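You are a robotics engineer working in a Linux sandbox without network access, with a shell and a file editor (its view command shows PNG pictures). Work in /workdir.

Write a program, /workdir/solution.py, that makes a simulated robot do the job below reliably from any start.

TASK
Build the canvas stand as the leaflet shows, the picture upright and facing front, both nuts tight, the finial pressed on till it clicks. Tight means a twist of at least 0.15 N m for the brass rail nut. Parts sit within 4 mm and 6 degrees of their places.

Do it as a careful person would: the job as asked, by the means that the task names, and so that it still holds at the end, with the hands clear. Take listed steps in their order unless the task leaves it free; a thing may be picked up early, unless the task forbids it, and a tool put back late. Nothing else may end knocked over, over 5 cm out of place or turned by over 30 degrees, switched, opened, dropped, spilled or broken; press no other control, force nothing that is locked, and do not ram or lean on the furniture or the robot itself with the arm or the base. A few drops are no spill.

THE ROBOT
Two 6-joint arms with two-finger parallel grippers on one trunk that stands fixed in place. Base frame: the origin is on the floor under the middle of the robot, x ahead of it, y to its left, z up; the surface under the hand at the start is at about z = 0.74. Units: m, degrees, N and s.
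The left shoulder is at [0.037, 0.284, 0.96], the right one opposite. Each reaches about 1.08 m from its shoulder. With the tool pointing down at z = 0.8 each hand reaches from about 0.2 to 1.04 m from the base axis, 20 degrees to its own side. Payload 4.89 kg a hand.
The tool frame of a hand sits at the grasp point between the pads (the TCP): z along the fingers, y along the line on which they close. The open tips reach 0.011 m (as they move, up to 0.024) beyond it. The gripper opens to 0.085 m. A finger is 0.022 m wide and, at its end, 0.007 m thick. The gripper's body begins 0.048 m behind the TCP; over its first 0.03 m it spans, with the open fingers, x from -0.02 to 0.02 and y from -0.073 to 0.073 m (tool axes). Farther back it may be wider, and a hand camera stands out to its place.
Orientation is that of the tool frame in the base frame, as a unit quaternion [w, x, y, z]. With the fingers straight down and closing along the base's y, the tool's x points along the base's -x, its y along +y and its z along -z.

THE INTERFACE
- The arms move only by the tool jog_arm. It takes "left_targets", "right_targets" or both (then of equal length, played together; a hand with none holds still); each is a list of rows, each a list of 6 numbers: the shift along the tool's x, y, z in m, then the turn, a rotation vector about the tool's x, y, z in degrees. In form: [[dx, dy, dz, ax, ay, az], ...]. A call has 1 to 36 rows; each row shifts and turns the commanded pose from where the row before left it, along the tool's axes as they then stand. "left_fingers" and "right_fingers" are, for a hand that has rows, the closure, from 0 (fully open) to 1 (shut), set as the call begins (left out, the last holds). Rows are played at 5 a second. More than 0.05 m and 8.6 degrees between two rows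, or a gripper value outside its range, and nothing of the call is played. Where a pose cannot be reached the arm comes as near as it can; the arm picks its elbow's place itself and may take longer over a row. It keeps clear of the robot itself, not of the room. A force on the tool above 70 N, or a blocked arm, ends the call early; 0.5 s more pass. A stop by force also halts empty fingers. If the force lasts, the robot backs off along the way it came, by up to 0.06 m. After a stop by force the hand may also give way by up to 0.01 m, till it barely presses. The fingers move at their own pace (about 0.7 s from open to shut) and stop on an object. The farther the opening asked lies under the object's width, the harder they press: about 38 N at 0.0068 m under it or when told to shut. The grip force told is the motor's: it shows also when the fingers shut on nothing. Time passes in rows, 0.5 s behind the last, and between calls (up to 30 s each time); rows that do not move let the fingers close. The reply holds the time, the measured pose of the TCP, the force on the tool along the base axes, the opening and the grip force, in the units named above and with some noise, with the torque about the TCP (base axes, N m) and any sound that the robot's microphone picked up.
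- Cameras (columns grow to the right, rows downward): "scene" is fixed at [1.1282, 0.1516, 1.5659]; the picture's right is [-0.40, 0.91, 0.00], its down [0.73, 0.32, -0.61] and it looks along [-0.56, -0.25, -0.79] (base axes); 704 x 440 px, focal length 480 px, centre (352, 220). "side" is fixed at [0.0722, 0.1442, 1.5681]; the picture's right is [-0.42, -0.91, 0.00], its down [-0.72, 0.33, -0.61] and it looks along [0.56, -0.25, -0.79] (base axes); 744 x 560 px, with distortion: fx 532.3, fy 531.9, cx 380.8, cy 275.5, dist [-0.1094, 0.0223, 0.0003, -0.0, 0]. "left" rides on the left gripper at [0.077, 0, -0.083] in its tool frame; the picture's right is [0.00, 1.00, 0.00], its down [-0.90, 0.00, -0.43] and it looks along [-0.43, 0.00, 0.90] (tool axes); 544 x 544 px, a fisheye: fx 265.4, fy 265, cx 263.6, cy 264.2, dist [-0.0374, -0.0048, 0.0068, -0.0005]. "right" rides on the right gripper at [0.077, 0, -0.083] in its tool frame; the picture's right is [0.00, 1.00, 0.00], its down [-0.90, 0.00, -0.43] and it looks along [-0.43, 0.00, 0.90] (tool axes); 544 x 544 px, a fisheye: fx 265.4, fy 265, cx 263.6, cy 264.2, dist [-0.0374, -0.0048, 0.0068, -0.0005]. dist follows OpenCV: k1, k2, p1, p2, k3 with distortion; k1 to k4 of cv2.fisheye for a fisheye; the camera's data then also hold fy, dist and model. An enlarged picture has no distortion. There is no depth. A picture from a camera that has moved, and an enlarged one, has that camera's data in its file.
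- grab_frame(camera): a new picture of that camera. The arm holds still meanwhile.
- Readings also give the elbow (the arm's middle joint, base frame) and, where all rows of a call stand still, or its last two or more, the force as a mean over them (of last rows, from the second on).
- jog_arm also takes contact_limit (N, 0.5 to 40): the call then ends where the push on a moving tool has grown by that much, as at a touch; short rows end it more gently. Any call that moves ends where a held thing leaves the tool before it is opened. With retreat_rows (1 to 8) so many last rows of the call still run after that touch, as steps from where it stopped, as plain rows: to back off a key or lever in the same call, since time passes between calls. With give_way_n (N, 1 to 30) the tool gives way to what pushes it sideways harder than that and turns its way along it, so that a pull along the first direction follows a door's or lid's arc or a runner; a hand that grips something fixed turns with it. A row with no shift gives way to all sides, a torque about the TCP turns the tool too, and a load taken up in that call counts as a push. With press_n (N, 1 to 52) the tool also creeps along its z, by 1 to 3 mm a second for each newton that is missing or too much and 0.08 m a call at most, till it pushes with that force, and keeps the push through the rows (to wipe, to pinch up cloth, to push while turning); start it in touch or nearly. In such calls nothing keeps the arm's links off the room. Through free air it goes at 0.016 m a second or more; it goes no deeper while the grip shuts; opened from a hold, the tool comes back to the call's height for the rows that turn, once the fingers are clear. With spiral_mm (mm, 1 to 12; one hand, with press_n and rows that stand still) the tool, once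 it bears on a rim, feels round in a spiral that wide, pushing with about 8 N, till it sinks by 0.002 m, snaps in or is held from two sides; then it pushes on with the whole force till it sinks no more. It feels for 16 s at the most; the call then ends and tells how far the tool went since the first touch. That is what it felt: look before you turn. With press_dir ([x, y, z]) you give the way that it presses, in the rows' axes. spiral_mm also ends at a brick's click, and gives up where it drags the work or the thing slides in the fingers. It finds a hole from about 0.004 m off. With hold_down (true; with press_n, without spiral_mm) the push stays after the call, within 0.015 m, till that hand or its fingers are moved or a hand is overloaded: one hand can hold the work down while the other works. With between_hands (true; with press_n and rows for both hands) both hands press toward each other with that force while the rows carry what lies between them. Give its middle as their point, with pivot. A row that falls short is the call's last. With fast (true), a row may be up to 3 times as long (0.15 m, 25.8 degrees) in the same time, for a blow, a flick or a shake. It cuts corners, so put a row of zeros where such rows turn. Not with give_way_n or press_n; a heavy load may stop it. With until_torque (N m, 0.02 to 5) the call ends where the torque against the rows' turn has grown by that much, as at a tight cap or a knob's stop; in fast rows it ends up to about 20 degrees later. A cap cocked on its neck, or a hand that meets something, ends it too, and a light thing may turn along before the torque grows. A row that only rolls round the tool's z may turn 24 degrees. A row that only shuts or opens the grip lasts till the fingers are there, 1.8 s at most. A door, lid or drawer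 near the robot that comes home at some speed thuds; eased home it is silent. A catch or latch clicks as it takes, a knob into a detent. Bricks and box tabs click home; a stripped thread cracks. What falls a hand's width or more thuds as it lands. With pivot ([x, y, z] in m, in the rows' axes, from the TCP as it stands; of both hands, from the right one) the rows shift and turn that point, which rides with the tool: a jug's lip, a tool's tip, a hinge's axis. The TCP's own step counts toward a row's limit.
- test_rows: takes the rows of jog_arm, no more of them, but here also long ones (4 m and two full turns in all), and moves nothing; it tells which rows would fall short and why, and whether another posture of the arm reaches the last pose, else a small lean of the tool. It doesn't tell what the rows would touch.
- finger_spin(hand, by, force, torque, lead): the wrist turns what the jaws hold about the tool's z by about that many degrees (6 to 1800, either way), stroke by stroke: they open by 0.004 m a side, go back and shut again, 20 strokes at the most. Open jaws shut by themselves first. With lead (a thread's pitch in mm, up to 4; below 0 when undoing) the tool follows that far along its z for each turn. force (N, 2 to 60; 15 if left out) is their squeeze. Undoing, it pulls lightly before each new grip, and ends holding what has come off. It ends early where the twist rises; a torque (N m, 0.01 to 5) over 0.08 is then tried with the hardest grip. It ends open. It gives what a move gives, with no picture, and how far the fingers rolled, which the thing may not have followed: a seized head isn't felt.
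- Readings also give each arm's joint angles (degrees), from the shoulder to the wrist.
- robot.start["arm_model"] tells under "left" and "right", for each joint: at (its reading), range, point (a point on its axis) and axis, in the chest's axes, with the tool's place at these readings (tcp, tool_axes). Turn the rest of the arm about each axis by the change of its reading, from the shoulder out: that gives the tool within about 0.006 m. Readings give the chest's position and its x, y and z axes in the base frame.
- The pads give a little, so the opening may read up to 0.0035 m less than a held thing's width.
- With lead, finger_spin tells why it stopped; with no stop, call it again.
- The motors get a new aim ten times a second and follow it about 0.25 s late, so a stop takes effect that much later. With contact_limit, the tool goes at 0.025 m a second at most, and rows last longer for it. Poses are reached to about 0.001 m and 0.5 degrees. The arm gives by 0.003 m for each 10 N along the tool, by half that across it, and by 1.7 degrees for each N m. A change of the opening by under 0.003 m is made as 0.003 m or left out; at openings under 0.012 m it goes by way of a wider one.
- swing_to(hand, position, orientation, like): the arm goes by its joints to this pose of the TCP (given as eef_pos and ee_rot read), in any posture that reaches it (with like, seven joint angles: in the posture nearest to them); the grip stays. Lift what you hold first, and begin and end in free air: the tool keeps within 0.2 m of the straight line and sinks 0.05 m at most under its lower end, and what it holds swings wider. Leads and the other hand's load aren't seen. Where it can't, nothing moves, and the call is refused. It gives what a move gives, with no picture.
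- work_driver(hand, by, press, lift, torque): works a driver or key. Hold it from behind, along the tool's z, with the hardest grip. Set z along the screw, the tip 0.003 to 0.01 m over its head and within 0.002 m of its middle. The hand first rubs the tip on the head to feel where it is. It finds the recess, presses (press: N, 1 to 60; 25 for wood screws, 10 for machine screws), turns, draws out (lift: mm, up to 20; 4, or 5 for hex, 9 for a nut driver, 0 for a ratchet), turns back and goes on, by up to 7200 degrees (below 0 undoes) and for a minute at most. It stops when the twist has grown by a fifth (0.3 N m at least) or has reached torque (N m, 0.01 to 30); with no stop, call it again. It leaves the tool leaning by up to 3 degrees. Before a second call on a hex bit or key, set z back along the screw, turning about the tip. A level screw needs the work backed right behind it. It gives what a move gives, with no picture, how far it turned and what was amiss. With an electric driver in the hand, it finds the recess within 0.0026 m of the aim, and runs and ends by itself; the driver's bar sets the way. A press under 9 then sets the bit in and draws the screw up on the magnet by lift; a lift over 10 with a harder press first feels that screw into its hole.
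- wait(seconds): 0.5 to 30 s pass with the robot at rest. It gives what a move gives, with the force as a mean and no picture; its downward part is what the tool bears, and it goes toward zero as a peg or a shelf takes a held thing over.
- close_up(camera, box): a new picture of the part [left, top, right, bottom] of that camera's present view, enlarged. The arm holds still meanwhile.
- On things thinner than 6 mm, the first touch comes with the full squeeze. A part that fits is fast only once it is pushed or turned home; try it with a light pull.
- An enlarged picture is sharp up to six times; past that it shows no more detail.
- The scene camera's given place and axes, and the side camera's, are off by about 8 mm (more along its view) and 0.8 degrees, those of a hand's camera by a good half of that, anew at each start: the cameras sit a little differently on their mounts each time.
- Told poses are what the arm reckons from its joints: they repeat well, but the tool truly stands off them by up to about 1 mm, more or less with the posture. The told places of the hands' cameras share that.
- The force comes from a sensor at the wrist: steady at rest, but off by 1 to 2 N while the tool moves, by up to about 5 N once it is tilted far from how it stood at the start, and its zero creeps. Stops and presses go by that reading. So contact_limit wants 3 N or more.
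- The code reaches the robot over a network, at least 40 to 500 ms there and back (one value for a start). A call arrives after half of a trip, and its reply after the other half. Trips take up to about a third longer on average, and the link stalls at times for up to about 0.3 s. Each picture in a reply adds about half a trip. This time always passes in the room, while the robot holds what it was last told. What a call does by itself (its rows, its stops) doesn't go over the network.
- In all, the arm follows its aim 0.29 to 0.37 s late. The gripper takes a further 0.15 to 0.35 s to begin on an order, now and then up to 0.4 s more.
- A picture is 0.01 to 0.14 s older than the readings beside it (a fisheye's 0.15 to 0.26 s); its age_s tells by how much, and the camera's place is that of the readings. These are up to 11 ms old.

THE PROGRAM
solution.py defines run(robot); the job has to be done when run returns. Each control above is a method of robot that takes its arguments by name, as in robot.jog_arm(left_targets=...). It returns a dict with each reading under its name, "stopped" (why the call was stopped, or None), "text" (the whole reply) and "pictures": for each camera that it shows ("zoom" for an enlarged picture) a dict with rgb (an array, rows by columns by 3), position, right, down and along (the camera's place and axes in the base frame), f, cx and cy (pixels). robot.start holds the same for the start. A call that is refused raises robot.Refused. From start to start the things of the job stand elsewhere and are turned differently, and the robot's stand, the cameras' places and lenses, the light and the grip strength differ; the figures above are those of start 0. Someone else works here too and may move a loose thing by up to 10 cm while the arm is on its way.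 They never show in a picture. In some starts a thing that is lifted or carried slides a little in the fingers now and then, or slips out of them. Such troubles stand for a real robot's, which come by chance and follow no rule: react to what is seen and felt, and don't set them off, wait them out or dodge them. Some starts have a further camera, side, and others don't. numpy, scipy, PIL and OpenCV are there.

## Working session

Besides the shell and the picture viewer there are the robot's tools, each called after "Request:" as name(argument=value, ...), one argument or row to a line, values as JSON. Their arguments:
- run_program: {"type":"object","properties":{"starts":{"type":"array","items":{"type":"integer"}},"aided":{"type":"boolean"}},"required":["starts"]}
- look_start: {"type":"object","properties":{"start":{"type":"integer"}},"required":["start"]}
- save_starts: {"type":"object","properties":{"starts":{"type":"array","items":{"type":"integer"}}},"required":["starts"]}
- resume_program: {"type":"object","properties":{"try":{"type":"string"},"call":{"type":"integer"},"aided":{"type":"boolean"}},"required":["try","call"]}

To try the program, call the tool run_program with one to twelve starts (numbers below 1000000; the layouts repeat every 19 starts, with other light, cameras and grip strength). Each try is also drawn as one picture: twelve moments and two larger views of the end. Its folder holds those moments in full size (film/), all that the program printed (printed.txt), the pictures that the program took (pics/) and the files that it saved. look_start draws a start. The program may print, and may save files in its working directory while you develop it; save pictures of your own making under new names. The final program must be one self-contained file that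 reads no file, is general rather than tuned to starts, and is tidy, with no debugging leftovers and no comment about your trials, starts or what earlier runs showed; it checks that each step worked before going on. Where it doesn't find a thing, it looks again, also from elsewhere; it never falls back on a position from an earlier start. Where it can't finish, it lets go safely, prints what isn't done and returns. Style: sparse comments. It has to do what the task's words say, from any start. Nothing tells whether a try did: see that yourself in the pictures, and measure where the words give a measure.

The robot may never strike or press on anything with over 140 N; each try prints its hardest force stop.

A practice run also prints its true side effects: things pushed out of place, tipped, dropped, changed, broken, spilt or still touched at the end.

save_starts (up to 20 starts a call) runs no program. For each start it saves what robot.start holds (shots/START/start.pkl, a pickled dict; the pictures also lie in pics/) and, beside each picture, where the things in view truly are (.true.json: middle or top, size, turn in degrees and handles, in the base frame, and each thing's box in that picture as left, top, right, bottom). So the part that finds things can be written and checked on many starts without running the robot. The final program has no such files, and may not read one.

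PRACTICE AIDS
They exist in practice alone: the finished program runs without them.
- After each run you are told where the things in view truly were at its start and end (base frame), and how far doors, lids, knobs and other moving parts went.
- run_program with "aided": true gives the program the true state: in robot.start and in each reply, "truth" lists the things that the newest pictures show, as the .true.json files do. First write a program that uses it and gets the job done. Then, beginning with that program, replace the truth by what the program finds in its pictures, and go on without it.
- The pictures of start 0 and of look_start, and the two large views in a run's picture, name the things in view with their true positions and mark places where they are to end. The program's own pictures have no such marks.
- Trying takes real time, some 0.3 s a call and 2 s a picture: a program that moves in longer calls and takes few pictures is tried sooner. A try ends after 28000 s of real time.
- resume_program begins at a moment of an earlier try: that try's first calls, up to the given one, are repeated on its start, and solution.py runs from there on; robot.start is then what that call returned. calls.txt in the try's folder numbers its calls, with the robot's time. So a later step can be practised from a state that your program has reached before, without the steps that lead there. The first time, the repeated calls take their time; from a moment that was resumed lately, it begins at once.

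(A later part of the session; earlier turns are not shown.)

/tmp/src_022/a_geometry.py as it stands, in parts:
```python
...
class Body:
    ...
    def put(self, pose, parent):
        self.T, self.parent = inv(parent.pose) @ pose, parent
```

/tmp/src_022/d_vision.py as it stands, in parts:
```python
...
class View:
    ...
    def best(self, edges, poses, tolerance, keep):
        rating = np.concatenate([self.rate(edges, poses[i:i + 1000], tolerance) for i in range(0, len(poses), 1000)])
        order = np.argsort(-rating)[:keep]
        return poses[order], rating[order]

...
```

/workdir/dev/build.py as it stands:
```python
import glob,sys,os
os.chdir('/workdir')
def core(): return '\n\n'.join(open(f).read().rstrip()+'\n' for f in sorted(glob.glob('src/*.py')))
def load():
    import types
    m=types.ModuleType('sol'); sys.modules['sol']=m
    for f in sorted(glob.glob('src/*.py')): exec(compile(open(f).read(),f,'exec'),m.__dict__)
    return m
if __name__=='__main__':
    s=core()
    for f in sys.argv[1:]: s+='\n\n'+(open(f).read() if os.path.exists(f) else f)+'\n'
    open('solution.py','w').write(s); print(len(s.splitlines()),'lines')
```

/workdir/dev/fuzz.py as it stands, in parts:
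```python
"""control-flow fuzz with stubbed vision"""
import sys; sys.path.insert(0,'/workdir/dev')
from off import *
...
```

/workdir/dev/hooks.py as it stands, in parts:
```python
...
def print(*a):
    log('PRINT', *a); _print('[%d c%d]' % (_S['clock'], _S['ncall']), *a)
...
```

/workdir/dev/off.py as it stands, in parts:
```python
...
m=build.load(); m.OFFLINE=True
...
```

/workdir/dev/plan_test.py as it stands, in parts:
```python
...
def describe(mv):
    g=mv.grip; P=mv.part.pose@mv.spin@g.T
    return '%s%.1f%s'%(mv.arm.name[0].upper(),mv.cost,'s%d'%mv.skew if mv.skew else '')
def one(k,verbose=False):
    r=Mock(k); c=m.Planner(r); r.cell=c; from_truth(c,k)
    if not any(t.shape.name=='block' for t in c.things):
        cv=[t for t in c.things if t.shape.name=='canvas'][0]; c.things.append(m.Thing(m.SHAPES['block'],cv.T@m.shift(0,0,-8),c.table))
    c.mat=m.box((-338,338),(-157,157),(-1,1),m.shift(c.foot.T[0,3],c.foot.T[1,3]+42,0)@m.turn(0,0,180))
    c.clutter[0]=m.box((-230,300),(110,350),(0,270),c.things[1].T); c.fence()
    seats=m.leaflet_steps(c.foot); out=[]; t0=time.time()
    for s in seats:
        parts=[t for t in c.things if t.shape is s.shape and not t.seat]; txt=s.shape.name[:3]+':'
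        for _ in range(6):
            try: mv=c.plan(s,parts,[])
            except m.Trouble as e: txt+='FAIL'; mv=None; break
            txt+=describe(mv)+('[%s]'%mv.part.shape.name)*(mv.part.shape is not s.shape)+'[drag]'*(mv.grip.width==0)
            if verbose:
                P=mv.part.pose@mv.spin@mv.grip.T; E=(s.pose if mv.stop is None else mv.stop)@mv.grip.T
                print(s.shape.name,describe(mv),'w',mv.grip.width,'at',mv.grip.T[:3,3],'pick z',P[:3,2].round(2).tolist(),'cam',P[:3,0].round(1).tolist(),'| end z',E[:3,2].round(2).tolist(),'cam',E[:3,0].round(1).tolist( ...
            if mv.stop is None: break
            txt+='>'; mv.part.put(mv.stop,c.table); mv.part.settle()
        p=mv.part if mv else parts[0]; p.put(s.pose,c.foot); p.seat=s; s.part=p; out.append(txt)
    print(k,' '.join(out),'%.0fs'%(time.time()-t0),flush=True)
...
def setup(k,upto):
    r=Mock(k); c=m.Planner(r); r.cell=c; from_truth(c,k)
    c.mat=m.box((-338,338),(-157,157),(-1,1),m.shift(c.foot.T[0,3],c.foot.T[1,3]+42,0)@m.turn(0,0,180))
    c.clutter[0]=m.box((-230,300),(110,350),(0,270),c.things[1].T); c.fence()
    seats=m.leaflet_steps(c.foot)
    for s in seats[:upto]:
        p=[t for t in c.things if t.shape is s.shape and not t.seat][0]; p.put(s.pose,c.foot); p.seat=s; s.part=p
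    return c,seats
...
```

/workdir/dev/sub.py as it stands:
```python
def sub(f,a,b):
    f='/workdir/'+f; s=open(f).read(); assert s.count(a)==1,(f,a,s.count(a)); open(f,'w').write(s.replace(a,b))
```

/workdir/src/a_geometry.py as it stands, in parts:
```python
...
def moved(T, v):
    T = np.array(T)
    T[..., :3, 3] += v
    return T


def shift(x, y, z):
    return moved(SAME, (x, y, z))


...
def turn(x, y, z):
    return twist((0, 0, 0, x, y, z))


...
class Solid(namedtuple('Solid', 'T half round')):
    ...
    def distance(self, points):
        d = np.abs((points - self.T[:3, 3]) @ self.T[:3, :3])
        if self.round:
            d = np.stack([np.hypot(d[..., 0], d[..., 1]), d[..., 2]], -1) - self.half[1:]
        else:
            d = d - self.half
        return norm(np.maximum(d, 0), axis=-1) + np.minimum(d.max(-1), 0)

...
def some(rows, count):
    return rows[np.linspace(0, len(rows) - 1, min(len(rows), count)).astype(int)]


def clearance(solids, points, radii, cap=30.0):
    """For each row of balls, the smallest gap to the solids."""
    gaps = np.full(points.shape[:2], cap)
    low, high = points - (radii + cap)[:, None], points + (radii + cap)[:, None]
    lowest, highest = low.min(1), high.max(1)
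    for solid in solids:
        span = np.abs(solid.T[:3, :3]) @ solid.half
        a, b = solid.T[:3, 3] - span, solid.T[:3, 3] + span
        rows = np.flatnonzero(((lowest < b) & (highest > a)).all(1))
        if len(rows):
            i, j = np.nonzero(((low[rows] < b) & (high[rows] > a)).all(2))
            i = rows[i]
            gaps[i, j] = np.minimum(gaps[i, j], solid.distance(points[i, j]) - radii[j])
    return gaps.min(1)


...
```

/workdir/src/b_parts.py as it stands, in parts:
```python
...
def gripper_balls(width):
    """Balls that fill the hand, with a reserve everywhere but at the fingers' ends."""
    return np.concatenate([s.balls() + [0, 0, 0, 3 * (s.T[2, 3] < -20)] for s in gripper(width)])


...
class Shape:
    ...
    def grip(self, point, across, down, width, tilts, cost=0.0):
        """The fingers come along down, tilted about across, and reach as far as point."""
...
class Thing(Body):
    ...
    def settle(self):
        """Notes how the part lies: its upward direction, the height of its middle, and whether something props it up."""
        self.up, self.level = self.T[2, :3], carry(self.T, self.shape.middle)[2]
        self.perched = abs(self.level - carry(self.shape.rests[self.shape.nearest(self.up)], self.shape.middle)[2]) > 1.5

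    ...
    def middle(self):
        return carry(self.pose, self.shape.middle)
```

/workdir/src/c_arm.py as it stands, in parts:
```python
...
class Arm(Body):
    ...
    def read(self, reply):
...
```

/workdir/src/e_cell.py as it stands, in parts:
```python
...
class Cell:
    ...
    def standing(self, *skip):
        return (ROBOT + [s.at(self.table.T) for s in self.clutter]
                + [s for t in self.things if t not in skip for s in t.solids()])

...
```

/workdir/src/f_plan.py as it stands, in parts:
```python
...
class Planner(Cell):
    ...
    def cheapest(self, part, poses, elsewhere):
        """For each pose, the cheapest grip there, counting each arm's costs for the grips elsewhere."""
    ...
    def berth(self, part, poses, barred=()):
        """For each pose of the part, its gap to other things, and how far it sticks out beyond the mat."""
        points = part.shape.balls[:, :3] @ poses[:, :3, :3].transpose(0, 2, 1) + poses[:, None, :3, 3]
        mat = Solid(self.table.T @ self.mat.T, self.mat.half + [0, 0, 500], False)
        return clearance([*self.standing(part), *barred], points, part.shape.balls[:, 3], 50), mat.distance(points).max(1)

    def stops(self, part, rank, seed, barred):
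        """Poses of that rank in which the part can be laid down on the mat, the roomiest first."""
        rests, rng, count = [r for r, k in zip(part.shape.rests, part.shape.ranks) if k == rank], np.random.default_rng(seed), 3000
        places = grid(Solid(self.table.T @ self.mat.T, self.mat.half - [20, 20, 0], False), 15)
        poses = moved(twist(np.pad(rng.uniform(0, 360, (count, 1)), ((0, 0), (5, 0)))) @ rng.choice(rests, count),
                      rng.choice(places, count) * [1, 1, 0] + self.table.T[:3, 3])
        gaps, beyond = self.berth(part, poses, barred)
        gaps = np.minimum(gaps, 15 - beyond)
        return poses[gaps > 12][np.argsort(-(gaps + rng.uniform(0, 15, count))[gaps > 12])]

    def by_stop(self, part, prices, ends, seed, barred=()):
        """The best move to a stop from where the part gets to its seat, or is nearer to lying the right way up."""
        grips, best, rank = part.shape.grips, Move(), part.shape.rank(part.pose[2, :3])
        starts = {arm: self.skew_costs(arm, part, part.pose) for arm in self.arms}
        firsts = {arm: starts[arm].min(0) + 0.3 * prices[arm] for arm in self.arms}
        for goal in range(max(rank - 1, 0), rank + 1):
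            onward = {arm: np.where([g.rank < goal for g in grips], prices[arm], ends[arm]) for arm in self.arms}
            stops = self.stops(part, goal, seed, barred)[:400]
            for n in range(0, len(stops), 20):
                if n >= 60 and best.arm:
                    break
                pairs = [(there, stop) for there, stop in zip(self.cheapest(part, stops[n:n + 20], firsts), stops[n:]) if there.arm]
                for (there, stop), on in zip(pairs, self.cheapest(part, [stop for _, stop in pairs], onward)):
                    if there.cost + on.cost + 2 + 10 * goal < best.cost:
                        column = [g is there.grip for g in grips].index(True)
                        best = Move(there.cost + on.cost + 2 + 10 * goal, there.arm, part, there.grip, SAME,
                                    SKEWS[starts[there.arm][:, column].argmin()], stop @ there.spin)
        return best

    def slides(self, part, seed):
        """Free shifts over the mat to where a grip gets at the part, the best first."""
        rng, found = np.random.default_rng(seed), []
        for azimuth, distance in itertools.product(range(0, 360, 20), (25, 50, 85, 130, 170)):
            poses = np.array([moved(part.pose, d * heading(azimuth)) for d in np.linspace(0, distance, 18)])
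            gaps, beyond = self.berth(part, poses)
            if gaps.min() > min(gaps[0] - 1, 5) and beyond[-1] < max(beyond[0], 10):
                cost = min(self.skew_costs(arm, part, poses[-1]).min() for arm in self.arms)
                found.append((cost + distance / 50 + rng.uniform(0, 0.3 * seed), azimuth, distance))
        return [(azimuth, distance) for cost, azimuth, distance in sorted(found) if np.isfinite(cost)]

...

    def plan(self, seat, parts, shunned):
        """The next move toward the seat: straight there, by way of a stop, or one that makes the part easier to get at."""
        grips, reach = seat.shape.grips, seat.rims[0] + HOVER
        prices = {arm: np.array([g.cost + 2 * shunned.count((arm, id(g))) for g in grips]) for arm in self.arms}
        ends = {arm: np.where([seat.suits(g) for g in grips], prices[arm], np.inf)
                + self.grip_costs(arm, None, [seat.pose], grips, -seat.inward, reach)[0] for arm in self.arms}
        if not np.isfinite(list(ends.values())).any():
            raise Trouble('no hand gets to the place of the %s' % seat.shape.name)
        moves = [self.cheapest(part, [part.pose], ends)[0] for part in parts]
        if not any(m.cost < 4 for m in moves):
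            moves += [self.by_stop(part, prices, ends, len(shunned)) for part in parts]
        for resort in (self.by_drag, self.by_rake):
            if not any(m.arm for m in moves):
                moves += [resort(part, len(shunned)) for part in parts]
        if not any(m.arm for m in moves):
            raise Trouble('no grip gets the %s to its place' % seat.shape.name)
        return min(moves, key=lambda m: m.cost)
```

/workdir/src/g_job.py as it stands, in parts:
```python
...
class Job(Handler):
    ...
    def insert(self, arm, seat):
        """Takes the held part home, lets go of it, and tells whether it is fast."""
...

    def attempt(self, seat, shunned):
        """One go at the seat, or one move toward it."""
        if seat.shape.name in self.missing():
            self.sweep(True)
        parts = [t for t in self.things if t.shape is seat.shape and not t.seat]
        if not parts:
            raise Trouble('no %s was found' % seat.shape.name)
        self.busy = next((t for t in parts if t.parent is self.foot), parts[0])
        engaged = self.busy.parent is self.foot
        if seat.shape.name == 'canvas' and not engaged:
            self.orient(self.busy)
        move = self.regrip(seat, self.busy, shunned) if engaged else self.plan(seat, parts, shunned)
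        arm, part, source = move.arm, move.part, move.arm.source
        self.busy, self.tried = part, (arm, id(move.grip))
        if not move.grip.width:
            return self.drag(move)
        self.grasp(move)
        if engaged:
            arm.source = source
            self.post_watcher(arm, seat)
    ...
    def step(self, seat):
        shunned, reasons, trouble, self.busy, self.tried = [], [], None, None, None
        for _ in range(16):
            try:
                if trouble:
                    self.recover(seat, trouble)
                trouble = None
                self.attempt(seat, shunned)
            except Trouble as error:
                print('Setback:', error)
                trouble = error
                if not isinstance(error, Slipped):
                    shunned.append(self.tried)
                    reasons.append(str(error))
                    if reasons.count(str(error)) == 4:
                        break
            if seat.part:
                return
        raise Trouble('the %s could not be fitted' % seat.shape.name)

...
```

```bash
cd /workdir && python3 - <<'EOF'
import sys; sys.path.insert(0,'/workdir/dev')
from sub import sub
sub('src/f_plan.py','''                pairs = [(there, stop) for there, stop in zip(self.cheapest(part, stops[n:n + 20], firsts), stops[n:]) if there.arm]
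                for (there, stop), on in zip(pairs, self.cheapest(part, [stop for _, stop in pairs], onward)):
''','''                pairs = [(on, stop) for on, stop in zip(self.cheapest(part, stops[n:n + 20], onward), stops[n:]) if on.arm]
                for (on, stop), there in zip(pairs, self.cheapest(part, [stop for _, stop in pairs], firsts)):
''')
sub('src/f_plan.py',"self.stops(part, goal, seed, barred)[:400]","self.stops(part, goal, seed, barred) if np.isfinite(list(firsts.values())).any() else []")
sub('src/f_plan.py',"return poses[gaps > 12][np.argsort(-(gaps + rng.uniform(0, 15, count))[gaps > 12])]","return poses[gaps > 8][np.argsort(-(gaps + rng.uniform(0, 15, count))[gaps > 8])]")
EOF
(DUMP=300 python3 dev/fuzz.py 10 1 0 2>&1 | tail -32 > /tmp/a.txt & timeout 400 python3 dev/fuzz.py 3 2 0.1 2>&1 | tail -60 > /tmp/b.txt; wait); cat /tmp/a.txt /tmp/b.txt | cut -c1-150; grep '^plan' /tmp/fuzz1.log | cut -c1-220 | tail -12
```

```text
  done upright 4s
  done upright 4s
  done peg 6s
  done peg 4s
  done ledge 1s
  done rail 21s
  done nut 5s
  done nut 14s
  done mast 1s
  done canvas 2s
  done clamp 2s
  done pot 4s
  done finial 2s
   [812 c349] The canvas stand is built.
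   [9 c4] Setback: the upright is not where it was
  done upright 20s
  done upright 3s
  done peg 9s
   [235 c91] Setback: the fingers did not get the peg
  done peg 23s
   [375 c143] Setback: the part left the fingers
  done ledge 2s
   [413 c161] Setback: the fingers did not get the rail
  done rail 55s
   [491 c190] Setback: the fingers met something above the nut
  done nut 11s
  done nut 6s
  done mast 7s
   [701 c288] Setback: the part left the fingers
  done canvas 53s
  done clamp 1s
   [779 c328] Setback: the fingers did not get the pot
  done pot 6s
   [836 c353] Setback: the fingers did not get the finial
   [871 c364] Setback: the fingers did not get the finial
   [894 c373] Setback: the fingers did not get the finial
   [923 c383] Setback: the part left the fingers
  done finial 35s
   [990 c410] The canvas stand is built.
plan peg left cost 1.6 w 15 at [-17.6  10.1  -1.8] z [ 0.1  0.2 -1. ] cam [0.5 0.8 0.3] skew 0 stop False 0.3s
plan ledge right cost 0.8 w 6 at [  0.  -37.8  41.1] z [ 0.  0. -1.] cam [ 0. -1.  0.] skew 0 stop False 0.1s
plan mast left cost 2.9 w 22 at [  0.  -20.9  45.6] z [ 0.  -0.7 -0.7] cam [-0.   0.7 -0.7] skew 0 stop (array([493., -76., 746.]), array([ 0., -1.,  0.]), (array([-0.9,  0.3,  0. ]), 170)) 14.6s
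plan rail left cost 1.1 w 28 at [ 2.4  0.  28.2] z [-0.1 -0.5 -0.9] cam [-0.1 -0.9  0.5] skew 0 stop False 0.3s
plan nut right cost 2.0 w 26 at [ 0.  0. 28.] z [ 0.  0. -1.] cam [ 0.4 -0.9  0. ] skew 0 stop False 0.6s
plan nut left cost 4.2 w 26 at [ 0.  0. 28.] z [ 0.  0. -1.] cam [-0.3 -1.   0. ] skew 0 stop (array([703. ,  44. , 747.5]), array([0., 0., 1.]), None) 9.3s
plan nut right cost 1.8 w 26 at [ 0.  0. 28.] z [ 0.  0. -1.] cam [-1.  -0.2  0. ] skew 0 stop False 0.7s
plan mast left cost 1.4 w 22 at [  0.  -22.3 223. ] z [ 0.   0.3 -1. ] cam [0.1 1.  0.3] skew 0 stop False 0.4s
plan canvas right cost 1.5 w 16 at [-46.    0.  181.4] z [ 0.  0. -1.] cam [ 0.3 -1.   0. ] skew 0 stop False 0.1s
plan clamp right cost 0.8 w 56 at [  0.  -13.   19.9] z [ 0.  0. -1.] cam [-0.8 -0.6  0. ] skew 0 stop False 0.2s
plan pot left cost 0.4 w 45 at [ 0.   0.  46.9] z [ 0.  0. -1.] cam [-1.   0.3  0. ] skew 0 stop False 1.0s
plan finial right cost 1.6 w 24 at [ 0.   0.  27.1] z [ 0.  0. -1.] cam [0.3 1.  0. ] skew 0 stop False 0.9s
```

```bash
cd /workdir && cat > dev/flip_test.py <<'EOF'
import sys; sys.path.insert(0,'/workdir/dev')
from plan_test import *
rng=np.random.default_rng(int(sys.argv[1]))
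for k in map(int,sys.argv[2:]):
  for upto in (4,5,6,10,11,12):
    c,seats=setup(k,upto); s=seats[upto]; part=[t for t in c.things if t.shape is s.shape and not t.seat][0]; out=[]
    for r,rank in list(zip(s.shape.rests,s.shape.ranks))[1:]:
        if upto in(4,10) and rng.random()<.4: continue
        while True:
            P=m.shift(*(c.foot.T[:2,3]+rng.uniform(-1,1,2)*[260,130]+[0,40]),740)@m.turn(0,0,rng.uniform(0,360))@r
            g,b=c.berth(part,P[None])
            if g[0]>1 and b[0]<0: break
        part.put(P,c.table); part.settle(); txt='%s:'%np.round(r[2,:3]).astype(int); t=time.time()
        for _ in range(7):
            try: mv=c.plan(s,[part],[])
            except m.Trouble as e: txt+='FAIL'; break
            txt+=describe(mv)+'[drag]'*(mv.grip.width==0)+'[rake]'*bool(mv.stroke)
            if mv.stop is None: break
            mv.part.put(mv.stop,c.table); mv.part.settle(); txt+='>%d '%s.shape.rank(mv.stop[2,:3])
            if mv.stroke: p,st,way,d=mv.stroke; p.put(m.moved(p.pose,way*d),c.table)
        out.append(txt+' %.0fs'%(time.time()-t))
    print(k,s.shape.name,' | '.join(out),flush=True)
EOF
(timeout 560 python3 dev/flip_test.py 1 0 1 2 2>&1 | tail -32 > /tmp/a.txt & timeout 560 python3 dev/flip_test.py 2 3 14 7 2>&1 | tail -60 > /tmp/b.txt; wait); cat /tmp/a.txt /tmp/b.txt | cut -c1-250
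```

```text
0 ledge [1 0 0]:L13.2>1 R2.0 2s | [ 0  0 -1]:L14.7>1 L4.0>0 R1.0 7s | [0 1 0]:L13.9>1 L3.6>0 R1.0 8s | [ 0 -1  0]:L13.3>1 R2.0 6s
0 rail [1 0 0]:R3.1 0s | [0 1 0]:L17.3s8>1 L1.4 8s
0 nut [1 0 0]:L4.6>0 R0.9 11s | [ 0  0 -1]:R16.9>1 L4.3>0 R0.9 60s
0 clamp [-1  0  0]:L3.5>0 R0.9 3s | [0 1 0]:R17.7s8>1 L3.3>0 R0.8 24s | [ 0 -1  0]:R14.1>1 L1.2 21s | [ 0  0 -1]:L16.7>1 R7.1>0 R2.6 14s
3 ledge [ 0  0 -1]:L0.0[drag]>2 L14.1>1 L0.8 16s
3 rail [1 0 0]:L0.3 0s | [0 1 0]:L3.6 0s
3 nut [1 0 0]:L3.1[rake]>1 L16.8>1 L4.3>0 R0.9 160s | [ 0  0 -1]:L17.2>1 L4.3>0 R0.9 32s
3 clamp [ 0 -1  0]:L14.0>1 L1.2 44s | [ 0  0 -1]:L16.5>1 L3.6 5s
3 pot [1 0 0]:L1.2 1s | [ 0  0 -1]:L14.4>1 L1.2 31s
3 finial [1 0 0]:R4.4>0 L0.5 8s | [ 0  0 -1]:L16.6>1 L3.9>0 L0.5 40s
14 ledge [1 0 0]:L6.9s8>0 R0.8 2s | [ 0  0 -1]:L22.2s13>1 L16.8>1 L16.8>1 L16.8>1 L16.8>1 L16.8>1 L16.8>1  15s | [ 0 -1  0]:L16.5>1 L4.1>0 R0.8 6s
14 rail [1 0 0]:R2.9 0s | [0 1 0]:L17.5s-8>1 L1.2 4s
14 nut [1 0 0]:L18.2>1 R6.9>0 L0.9 88s | [ 0  0 -1]:L17.0>1 R6.9>0 L0.9 60s
```

```bash
cd /workdir && cat > /tmp/t11.py <<'EOF'
import sys; sys.path.insert(0,'/workdir/dev')
from plan_test import *
import cProfile,pstats
c,seats=setup(0,6); s=seats[6]; part=[t for t in c.things if t.shape is s.shape and not t.seat][0]
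part.put(m.shift(*part.middle[:2],740)@s.shape.rests[2],c.table); part.settle()
print(len(m.gripper_balls(26.3)),len(c.standing()))
pr=cProfile.Profile(); pr.enable(); mv=c.plan(s,[part],[]); pr.disable(); print(describe(mv))
pstats.Stats(pr).sort_stats('cumtime').print_stats(14)
EOF
python3 /tmp/t11.py 2>&1 | grep -v '^$' | tail -22 | cut -c1-140
```

```text
310 53
R16.6
         868858 function calls (867897 primitive calls) in 38.460 seconds
   Ordered by: cumulative time
   List reduced from 267 to 14 due to restriction <14>
   ncalls  tottime  percall  cumtime  percall filename:lineno(function)
        1    0.000    0.000   38.460   38.460 dev/hooks.py:82(g)
        1    0.001    0.001   38.459   38.459 src/f_plan.py:227(plan)
        1    0.010    0.010   38.023   38.023 src/f_plan.py:161(by_stop)
       27    0.148    0.005   33.166    1.228 src/f_plan.py:114(grip_costs)
       13    0.021    0.002   32.762    2.520 src/f_plan.py:132(cheapest)
       41    0.107    0.003   32.486    0.792 src/f_plan.py:96(access)
      256    1.494    0.006   31.651    0.124 src/c_arm.py:87(room)
      258   12.879    0.050   28.888    0.112 src/a_geometry.py:162(clearance)
    57192   15.158    0.000   15.158    0.000 {method 'reduce' of 'numpy.ufunc' objects}
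    26517    0.021    0.000   11.464    0.000 {method 'all' of 'numpy.ndarray' objects}
        2    0.012    0.006    5.104    2.552 src/f_plan.py:121(skew_costs)
```

```bash
cd /workdir && python3 - <<'EOF'
import sys; sys.path.insert(0,'/workdir/dev')
from sub import sub
s=open('/workdir/src/a_geometry.py').read()
i,j=s.index('    low, high = points -'),s.index('    return gaps.min(1)')
s=s[:i]+'''    bounds = np.float32([sign * points[..., k] - radii - cap for sign in (1, -1) for k in range(3)])
    extremes = bounds.min(2), bounds.min(1)
    for solid in solids:
        span = np.abs(solid.T[:3, :3]) @ solid.half
        limits = np.float32(np.r_[span + solid.T[:3, 3], span - solid.T[:3, 3]])[:, None]
        rows, balls = (np.flatnonzero((e < limits).all(0)) for e in extremes)
        if len(rows) and len(balls):
            i, j = np.nonzero((bounds[:, rows][:, :, balls] < limits[..., None]).all(0))
            i, j = rows[i], balls[j]
            gaps[i, j] = np.minimum(gaps[i, j], solid.distance(points[i, j]) - radii[j])
'''+s[j:]
open('/workdir/src/a_geometry.py','w').write(s)
EOF
python3 /tmp/t11.py 2>&1 | grep -v '^$' | tail -22 | cut -c1-140
```

```text
310 53
R16.6
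         1440529 function calls (1439568 primitive calls) in 22.798 seconds
   Ordered by: cumulative time
   List reduced from 268 to 14 due to restriction <14>
   ncalls  tottime  percall  cumtime  percall filename:lineno(function)
        1    0.000    0.000   22.799   22.799 dev/hooks.py:82(g)
        1    0.001    0.001   22.798   22.798 src/f_plan.py:227(plan)
        1    0.011    0.011   22.547   22.547 src/f_plan.py:161(by_stop)
       27    0.151    0.006   21.031    0.779 src/f_plan.py:114(grip_costs)
       13    0.021    0.002   20.813    1.601 src/f_plan.py:132(cheapest)
       41    0.101    0.002   17.064    0.416 src/f_plan.py:96(access)
      256    1.482    0.006   16.233    0.063 src/c_arm.py:87(room)
      258    6.380    0.025   13.462    0.052 src/a_geometry.py:162(clearance)
    66090    6.833    0.000    6.833    0.000 {method 'reduce' of 'numpy.ufunc' objects}
    39639    0.023    0.000    4.800    0.000 {method 'all' of 'numpy.ndarray' objects}
       29    4.247    0.146    4.247    0.146 {method 'argsort' of 'numpy.ndarray' objects}
```

```bash
cd /workdir && python3 - <<'EOF'
import sys; sys.path.insert(0,'/workdir/dev')
from sub import sub
sub('src/f_plan.py',"stops = self.stops(part, goal, seed, barred) if np.isfinite(list(firsts.values())).any() else []\n            for n in range(0, len(stops), 20):\n                if n >= 60 and best.arm:",
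 "stops = self.stops(part, goal, seed, barred)\n            for n in range(0, len(stops), 20):\n                if not np.isfinite(list(firsts.values())).any() or best.arm and (n >= 60 or best.cost < 10 * goal + 5):")
sub('src/f_plan.py',"return poses[gaps > 8][np.argsort(-(gaps + rng.uniform(0, 15, count))[gaps > 8])]","poses = poses[gaps > 8][np.argsort(-(gaps + rng.uniform(0, 15, count))[gaps > 8])]\n        return np.r_[poses[:200], some(poses[200:], 400)]")
sub('src/f_plan.py',"def plan(self, seat, parts, shunned):","def plan(self, seat, parts, shunned, seed):")
s=open('/workdir/src/f_plan.py').read().replace('len(shunned)','seed').replace('rng.uniform(0, 0.3 * seed)','rng.uniform(0, min(seed, 3))'); open('/workdir/src/f_plan.py','w').write(s)
sub('src/g_job.py',"def attempt(self, seat, shunned):","def attempt(self, seat, shunned, seed):")
sub('src/g_job.py',"self.plan(seat, parts, shunned)","self.plan(seat, parts, shunned, seed)")
sub('src/g_job.py',"for _ in range(16):","for count in range(16):")
sub('src/g_job.py',"self.attempt(seat, shunned)","self.attempt(seat, shunned, count)")
sub('dev/plan_test.py',"c.plan(s,parts,[])","c.plan(s,parts,[],_)")
sub('dev/flip_test.py',"c.plan(s,[part],[])","c.plan(s,[part],[],_)")
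EOF
sed -n '/def by_stop/,/return best/p' src/f_plan.py
(timeout 560 python3 dev/flip_test.py 1 0 1 2 2>&1 | tail -32 > /tmp/a.txt & timeout 560 python3 dev/flip_test.py 2 3 14 7 2>&1 | tail -60 > /tmp/b.txt; wait); cat /tmp/a.txt /tmp/b.txt | cut -c1-250
```

```text
    def by_stop(self, part, prices, ends, seed, barred=()):
        """The best move to a stop from where the part gets to its seat, or is nearer to lying the right way up."""
        grips, best, rank = part.shape.grips, Move(), part.shape.rank(part.pose[2, :3])
        starts = {arm: self.skew_costs(arm, part, part.pose) for arm in self.arms}
        firsts = {arm: starts[arm].min(0) + 0.3 * prices[arm] for arm in self.arms}
        for goal in range(max(rank - 1, 0), rank + 1):
            onward = {arm: np.where([g.rank < goal for g in grips], prices[arm], ends[arm]) for arm in self.arms}
            stops = self.stops(part, goal, seed, barred)
            for n in range(0, len(stops), 20):
                if not np.isfinite(list(firsts.values())).any() or best.arm and (n >= 60 or best.cost < 10 * goal + 5):
                    break
                pairs = [(on, stop) for on, stop in zip(self.cheapest(part, stops[n:n + 20], onward), stops[n:]) if on.arm]
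                for (on, stop), there in zip(pairs, self.cheapest(part, [stop for _, stop in pairs], firsts)):
                    if there.cost + on.cost + 2 + 10 * goal < best.cost:
                        column = [g is there.grip for g in grips].index(True)
                        best = Move(there.cost + on.cost + 2 + 10 * goal, there.arm, part, there.grip, SAME,
                                    SKEWS[starts[there.arm][:, column].argmin()], stop @ there.spin)
        return best
0 ledge [1 0 0]:L14.0>1 R0.9 1s | [ 0  0 -1]:L14.7>1 L3.7>0 R1.1 3s | [0 1 0]:L13.9>1 L3.7>0 R1.0 2s | [ 0 -1  0]:L14.0>1 R0.9 1s
0 rail [1 0 0]:R3.1 0s | [0 1 0]:L17.3s8>1 L1.4 3s
0 nut [1 0 0]:L4.6>0 R0.9 3s | [ 0  0 -1]:R16.9>1 L4.3>0 R0.9 8s
0 clamp [-1  0  0]:L3.5>0 R0.9 1s | [0 1 0]:R17.7s8>1 L3.6>0 R1.1 9s | [ 0 -1  0]:L14.2>1 L1.4 9s | [ 0  0 -1]:L16.7>1 R4.9>0 R0.8 7s
0 pot [1 0 0]:L14.8>1 L1.3 120s | [ 0  0 -1]:L14.9>1 L1.2 5s
0 finial [1 0 0]:L3.9>0 R0.5 3s | [ 0  0 -1]:L16.7>1 L3.9>0 R0.5 7s
1 ledge [1 0 0]:R16.7s8>1 L3.2>0 R0.8 3s | [-1  0  0]:L4.1>0 R0.8 2s | [ 0  0 -1]:L19.4s8>1 L4.4>0 R0.9 3s | [0 1 0]:L14.1>1 L3.2>0 R0.8 3s
1 rail [1 0 0]:L0.9 0s | [0 1 0]:L3.7 0s
1 nut [1 0 0]:L0.0[drag]>1 L17.0>1 L4.3>0 R0.9 37s | [ 0  0 -1]:L16.7>1 L4.3>0 R0.9 8s
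1 clamp [-1  0  0]:L14.5>1 L3.6>0 R0.8 10s | [0 1 0]:L12.2s18>0 R0.8 2s
1 pot [1 0 0]:L1.3 0s | [ 0  0 -1]:L14.5>1 L1.2 4s
1 finial [1 0 0]:R16.5>1 L3.9>0 R0.5 14s | [ 0  0 -1]:L17.3>1 L3.9>0 R0.5 7s
2 ledge [-1  0  0]:R13.7>1 L0.8 2s | [ 0  0 -1]:R15.5>1 L3.5>0 L0.8 4s | [0 1 0]:L14.1>1 L3.5>0 R0.8 3s
2 rail [1 0 0]:L3.3 0s | [0 1 0]:L3.5 0s
2 nut [1 0 0]:R4.4>0 R0.9 2s | [ 0  0 -1]:L16.6>1 L4.3>0 R0.9 7s
2 clamp [-1  0  0]:R14.6>1 L3.5>0 R0.8 15s | [0 1 0]:L14.0>1 L3.3>0 R0.8 13s | [ 0  0 -1]:L16.7>1 R4.1>0 R0.8 3s
2 pot [1 0 0]:L1.2 0s | [ 0  0 -1]:L14.6>1 L1.2 3s
2 finial [1 0 0]:R16.7>1 L3.9>0 R0.5 11s | [ 0  0 -1]:L16.8>1 L3.9>0 R0.5 6s
3 ledge [ 0  0 -1]:L0.0[drag]>2 L14.1>1 L0.8 8s
3 rail [1 0 0]:L0.3 0s | [0 1 0]:L3.6 0s
3 nut [1 0 0]:L3.1[rake]>1 L16.8>1 L4.3>0 R0.9 74s | [ 0  0 -1]:L16.7>1 L4.3>0 R0.9 7s
3 clamp [1 0 0]:L14.4>1 L1.5 13s | [ 0 -1  0]:L14.0>1 L1.2 12s | [ 0  0 -1]:L16.5>1 L3.6 2s
3 pot [1 0 0]:L1.2 0s | [ 0  0 -1]:L14.9>1 L1.2 3s
3 finial [1 0 0]:R4.4>0 L0.5 2s | [ 0  0 -1]:L16.6>1 L3.9>0 L0.5 8s
14 ledge [1 0 0]:L6.9s8>0 R0.8 1s | [ 0  0 -1]:L22.2s13>1 L16.4>1 L14.0>1 L3.2>0 R0.8 6s | [ 0 -1  0]:L16.5>1 L4.1>0 L0.8 3s
14 rail [1 0 0]:R2.9 0s | [0 1 0]:L17.5s-8>1 L1.2 2s
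14 nut [1 0 0]:L18.2>1 R5.1>0 L0.9 31s | [ 0  0 -1]:L17.0>1 R5.1>0 L0.9 23s
14 clamp [0 1 0]:L14.2>1 L1.2 19s | [ 0 -1  0]:L4.1>0 R0.8 2s | [ 0  0 -1]:L16.9>1 L4.7>0 L1.2 3s
14 pot [1 0 0]:L4.3>0 R0.6 3s | [ 0  0 -1]:L14.7>1 L3.2>0 R0.6 8s
14 finial [1 0 0]:L4.9>0 L0.5 3s | [ 0  0 -1]:L16.6>1 L3.9>0 L0.5 8s
7 ledge [1 0 0]:L3.2>0 L0.8 1s | [-1  0  0]:R8.9s13>0 L0.8 1s | [ 0  0 -1]:L14.4>1 L3.6>0 L0.8 3s | [0 1 0]:L13.5>1 L0.8 1s
7 rail [1 0 0]:L0.5 0s | [0 1 0]:L4.1 1s
7 nut [1 0 0]:L16.5>1 L4.3>0 R0.9 12s | [ 0  0 -1]:L17.4>1 L4.3>0 R0.9 6s
7 clamp [1 0 0]:L17.1>1 L3.9 12s | [0 1 0]:L4.0>0 R0.8 1s | [ 0 -1  0]:L16.7>1 L4.2>0 L0.9 12s | [ 0  0 -1]:L16.8>1 L4.5>0 L0.9 2s
7 pot [1 0 0]:L1.2 0s | [ 0  0 -1]:L14.4>1 L1.3 4s
7 finial [1 0 0]:L16.5>1 L3.9>0 R0.5 9s | [ 0  0 -1]:L16.7>1 L3.9>0 R0.5 6s
```

```bash
cd /workdir && cp -r src /tmp/src_023 && python3 dev/build.py dev/hooks.py DROP=0.2 dev/drops.py && python3 -c "
import ast;ast.parse(open('solution.py').read())"
```

```text
2269 lines
```

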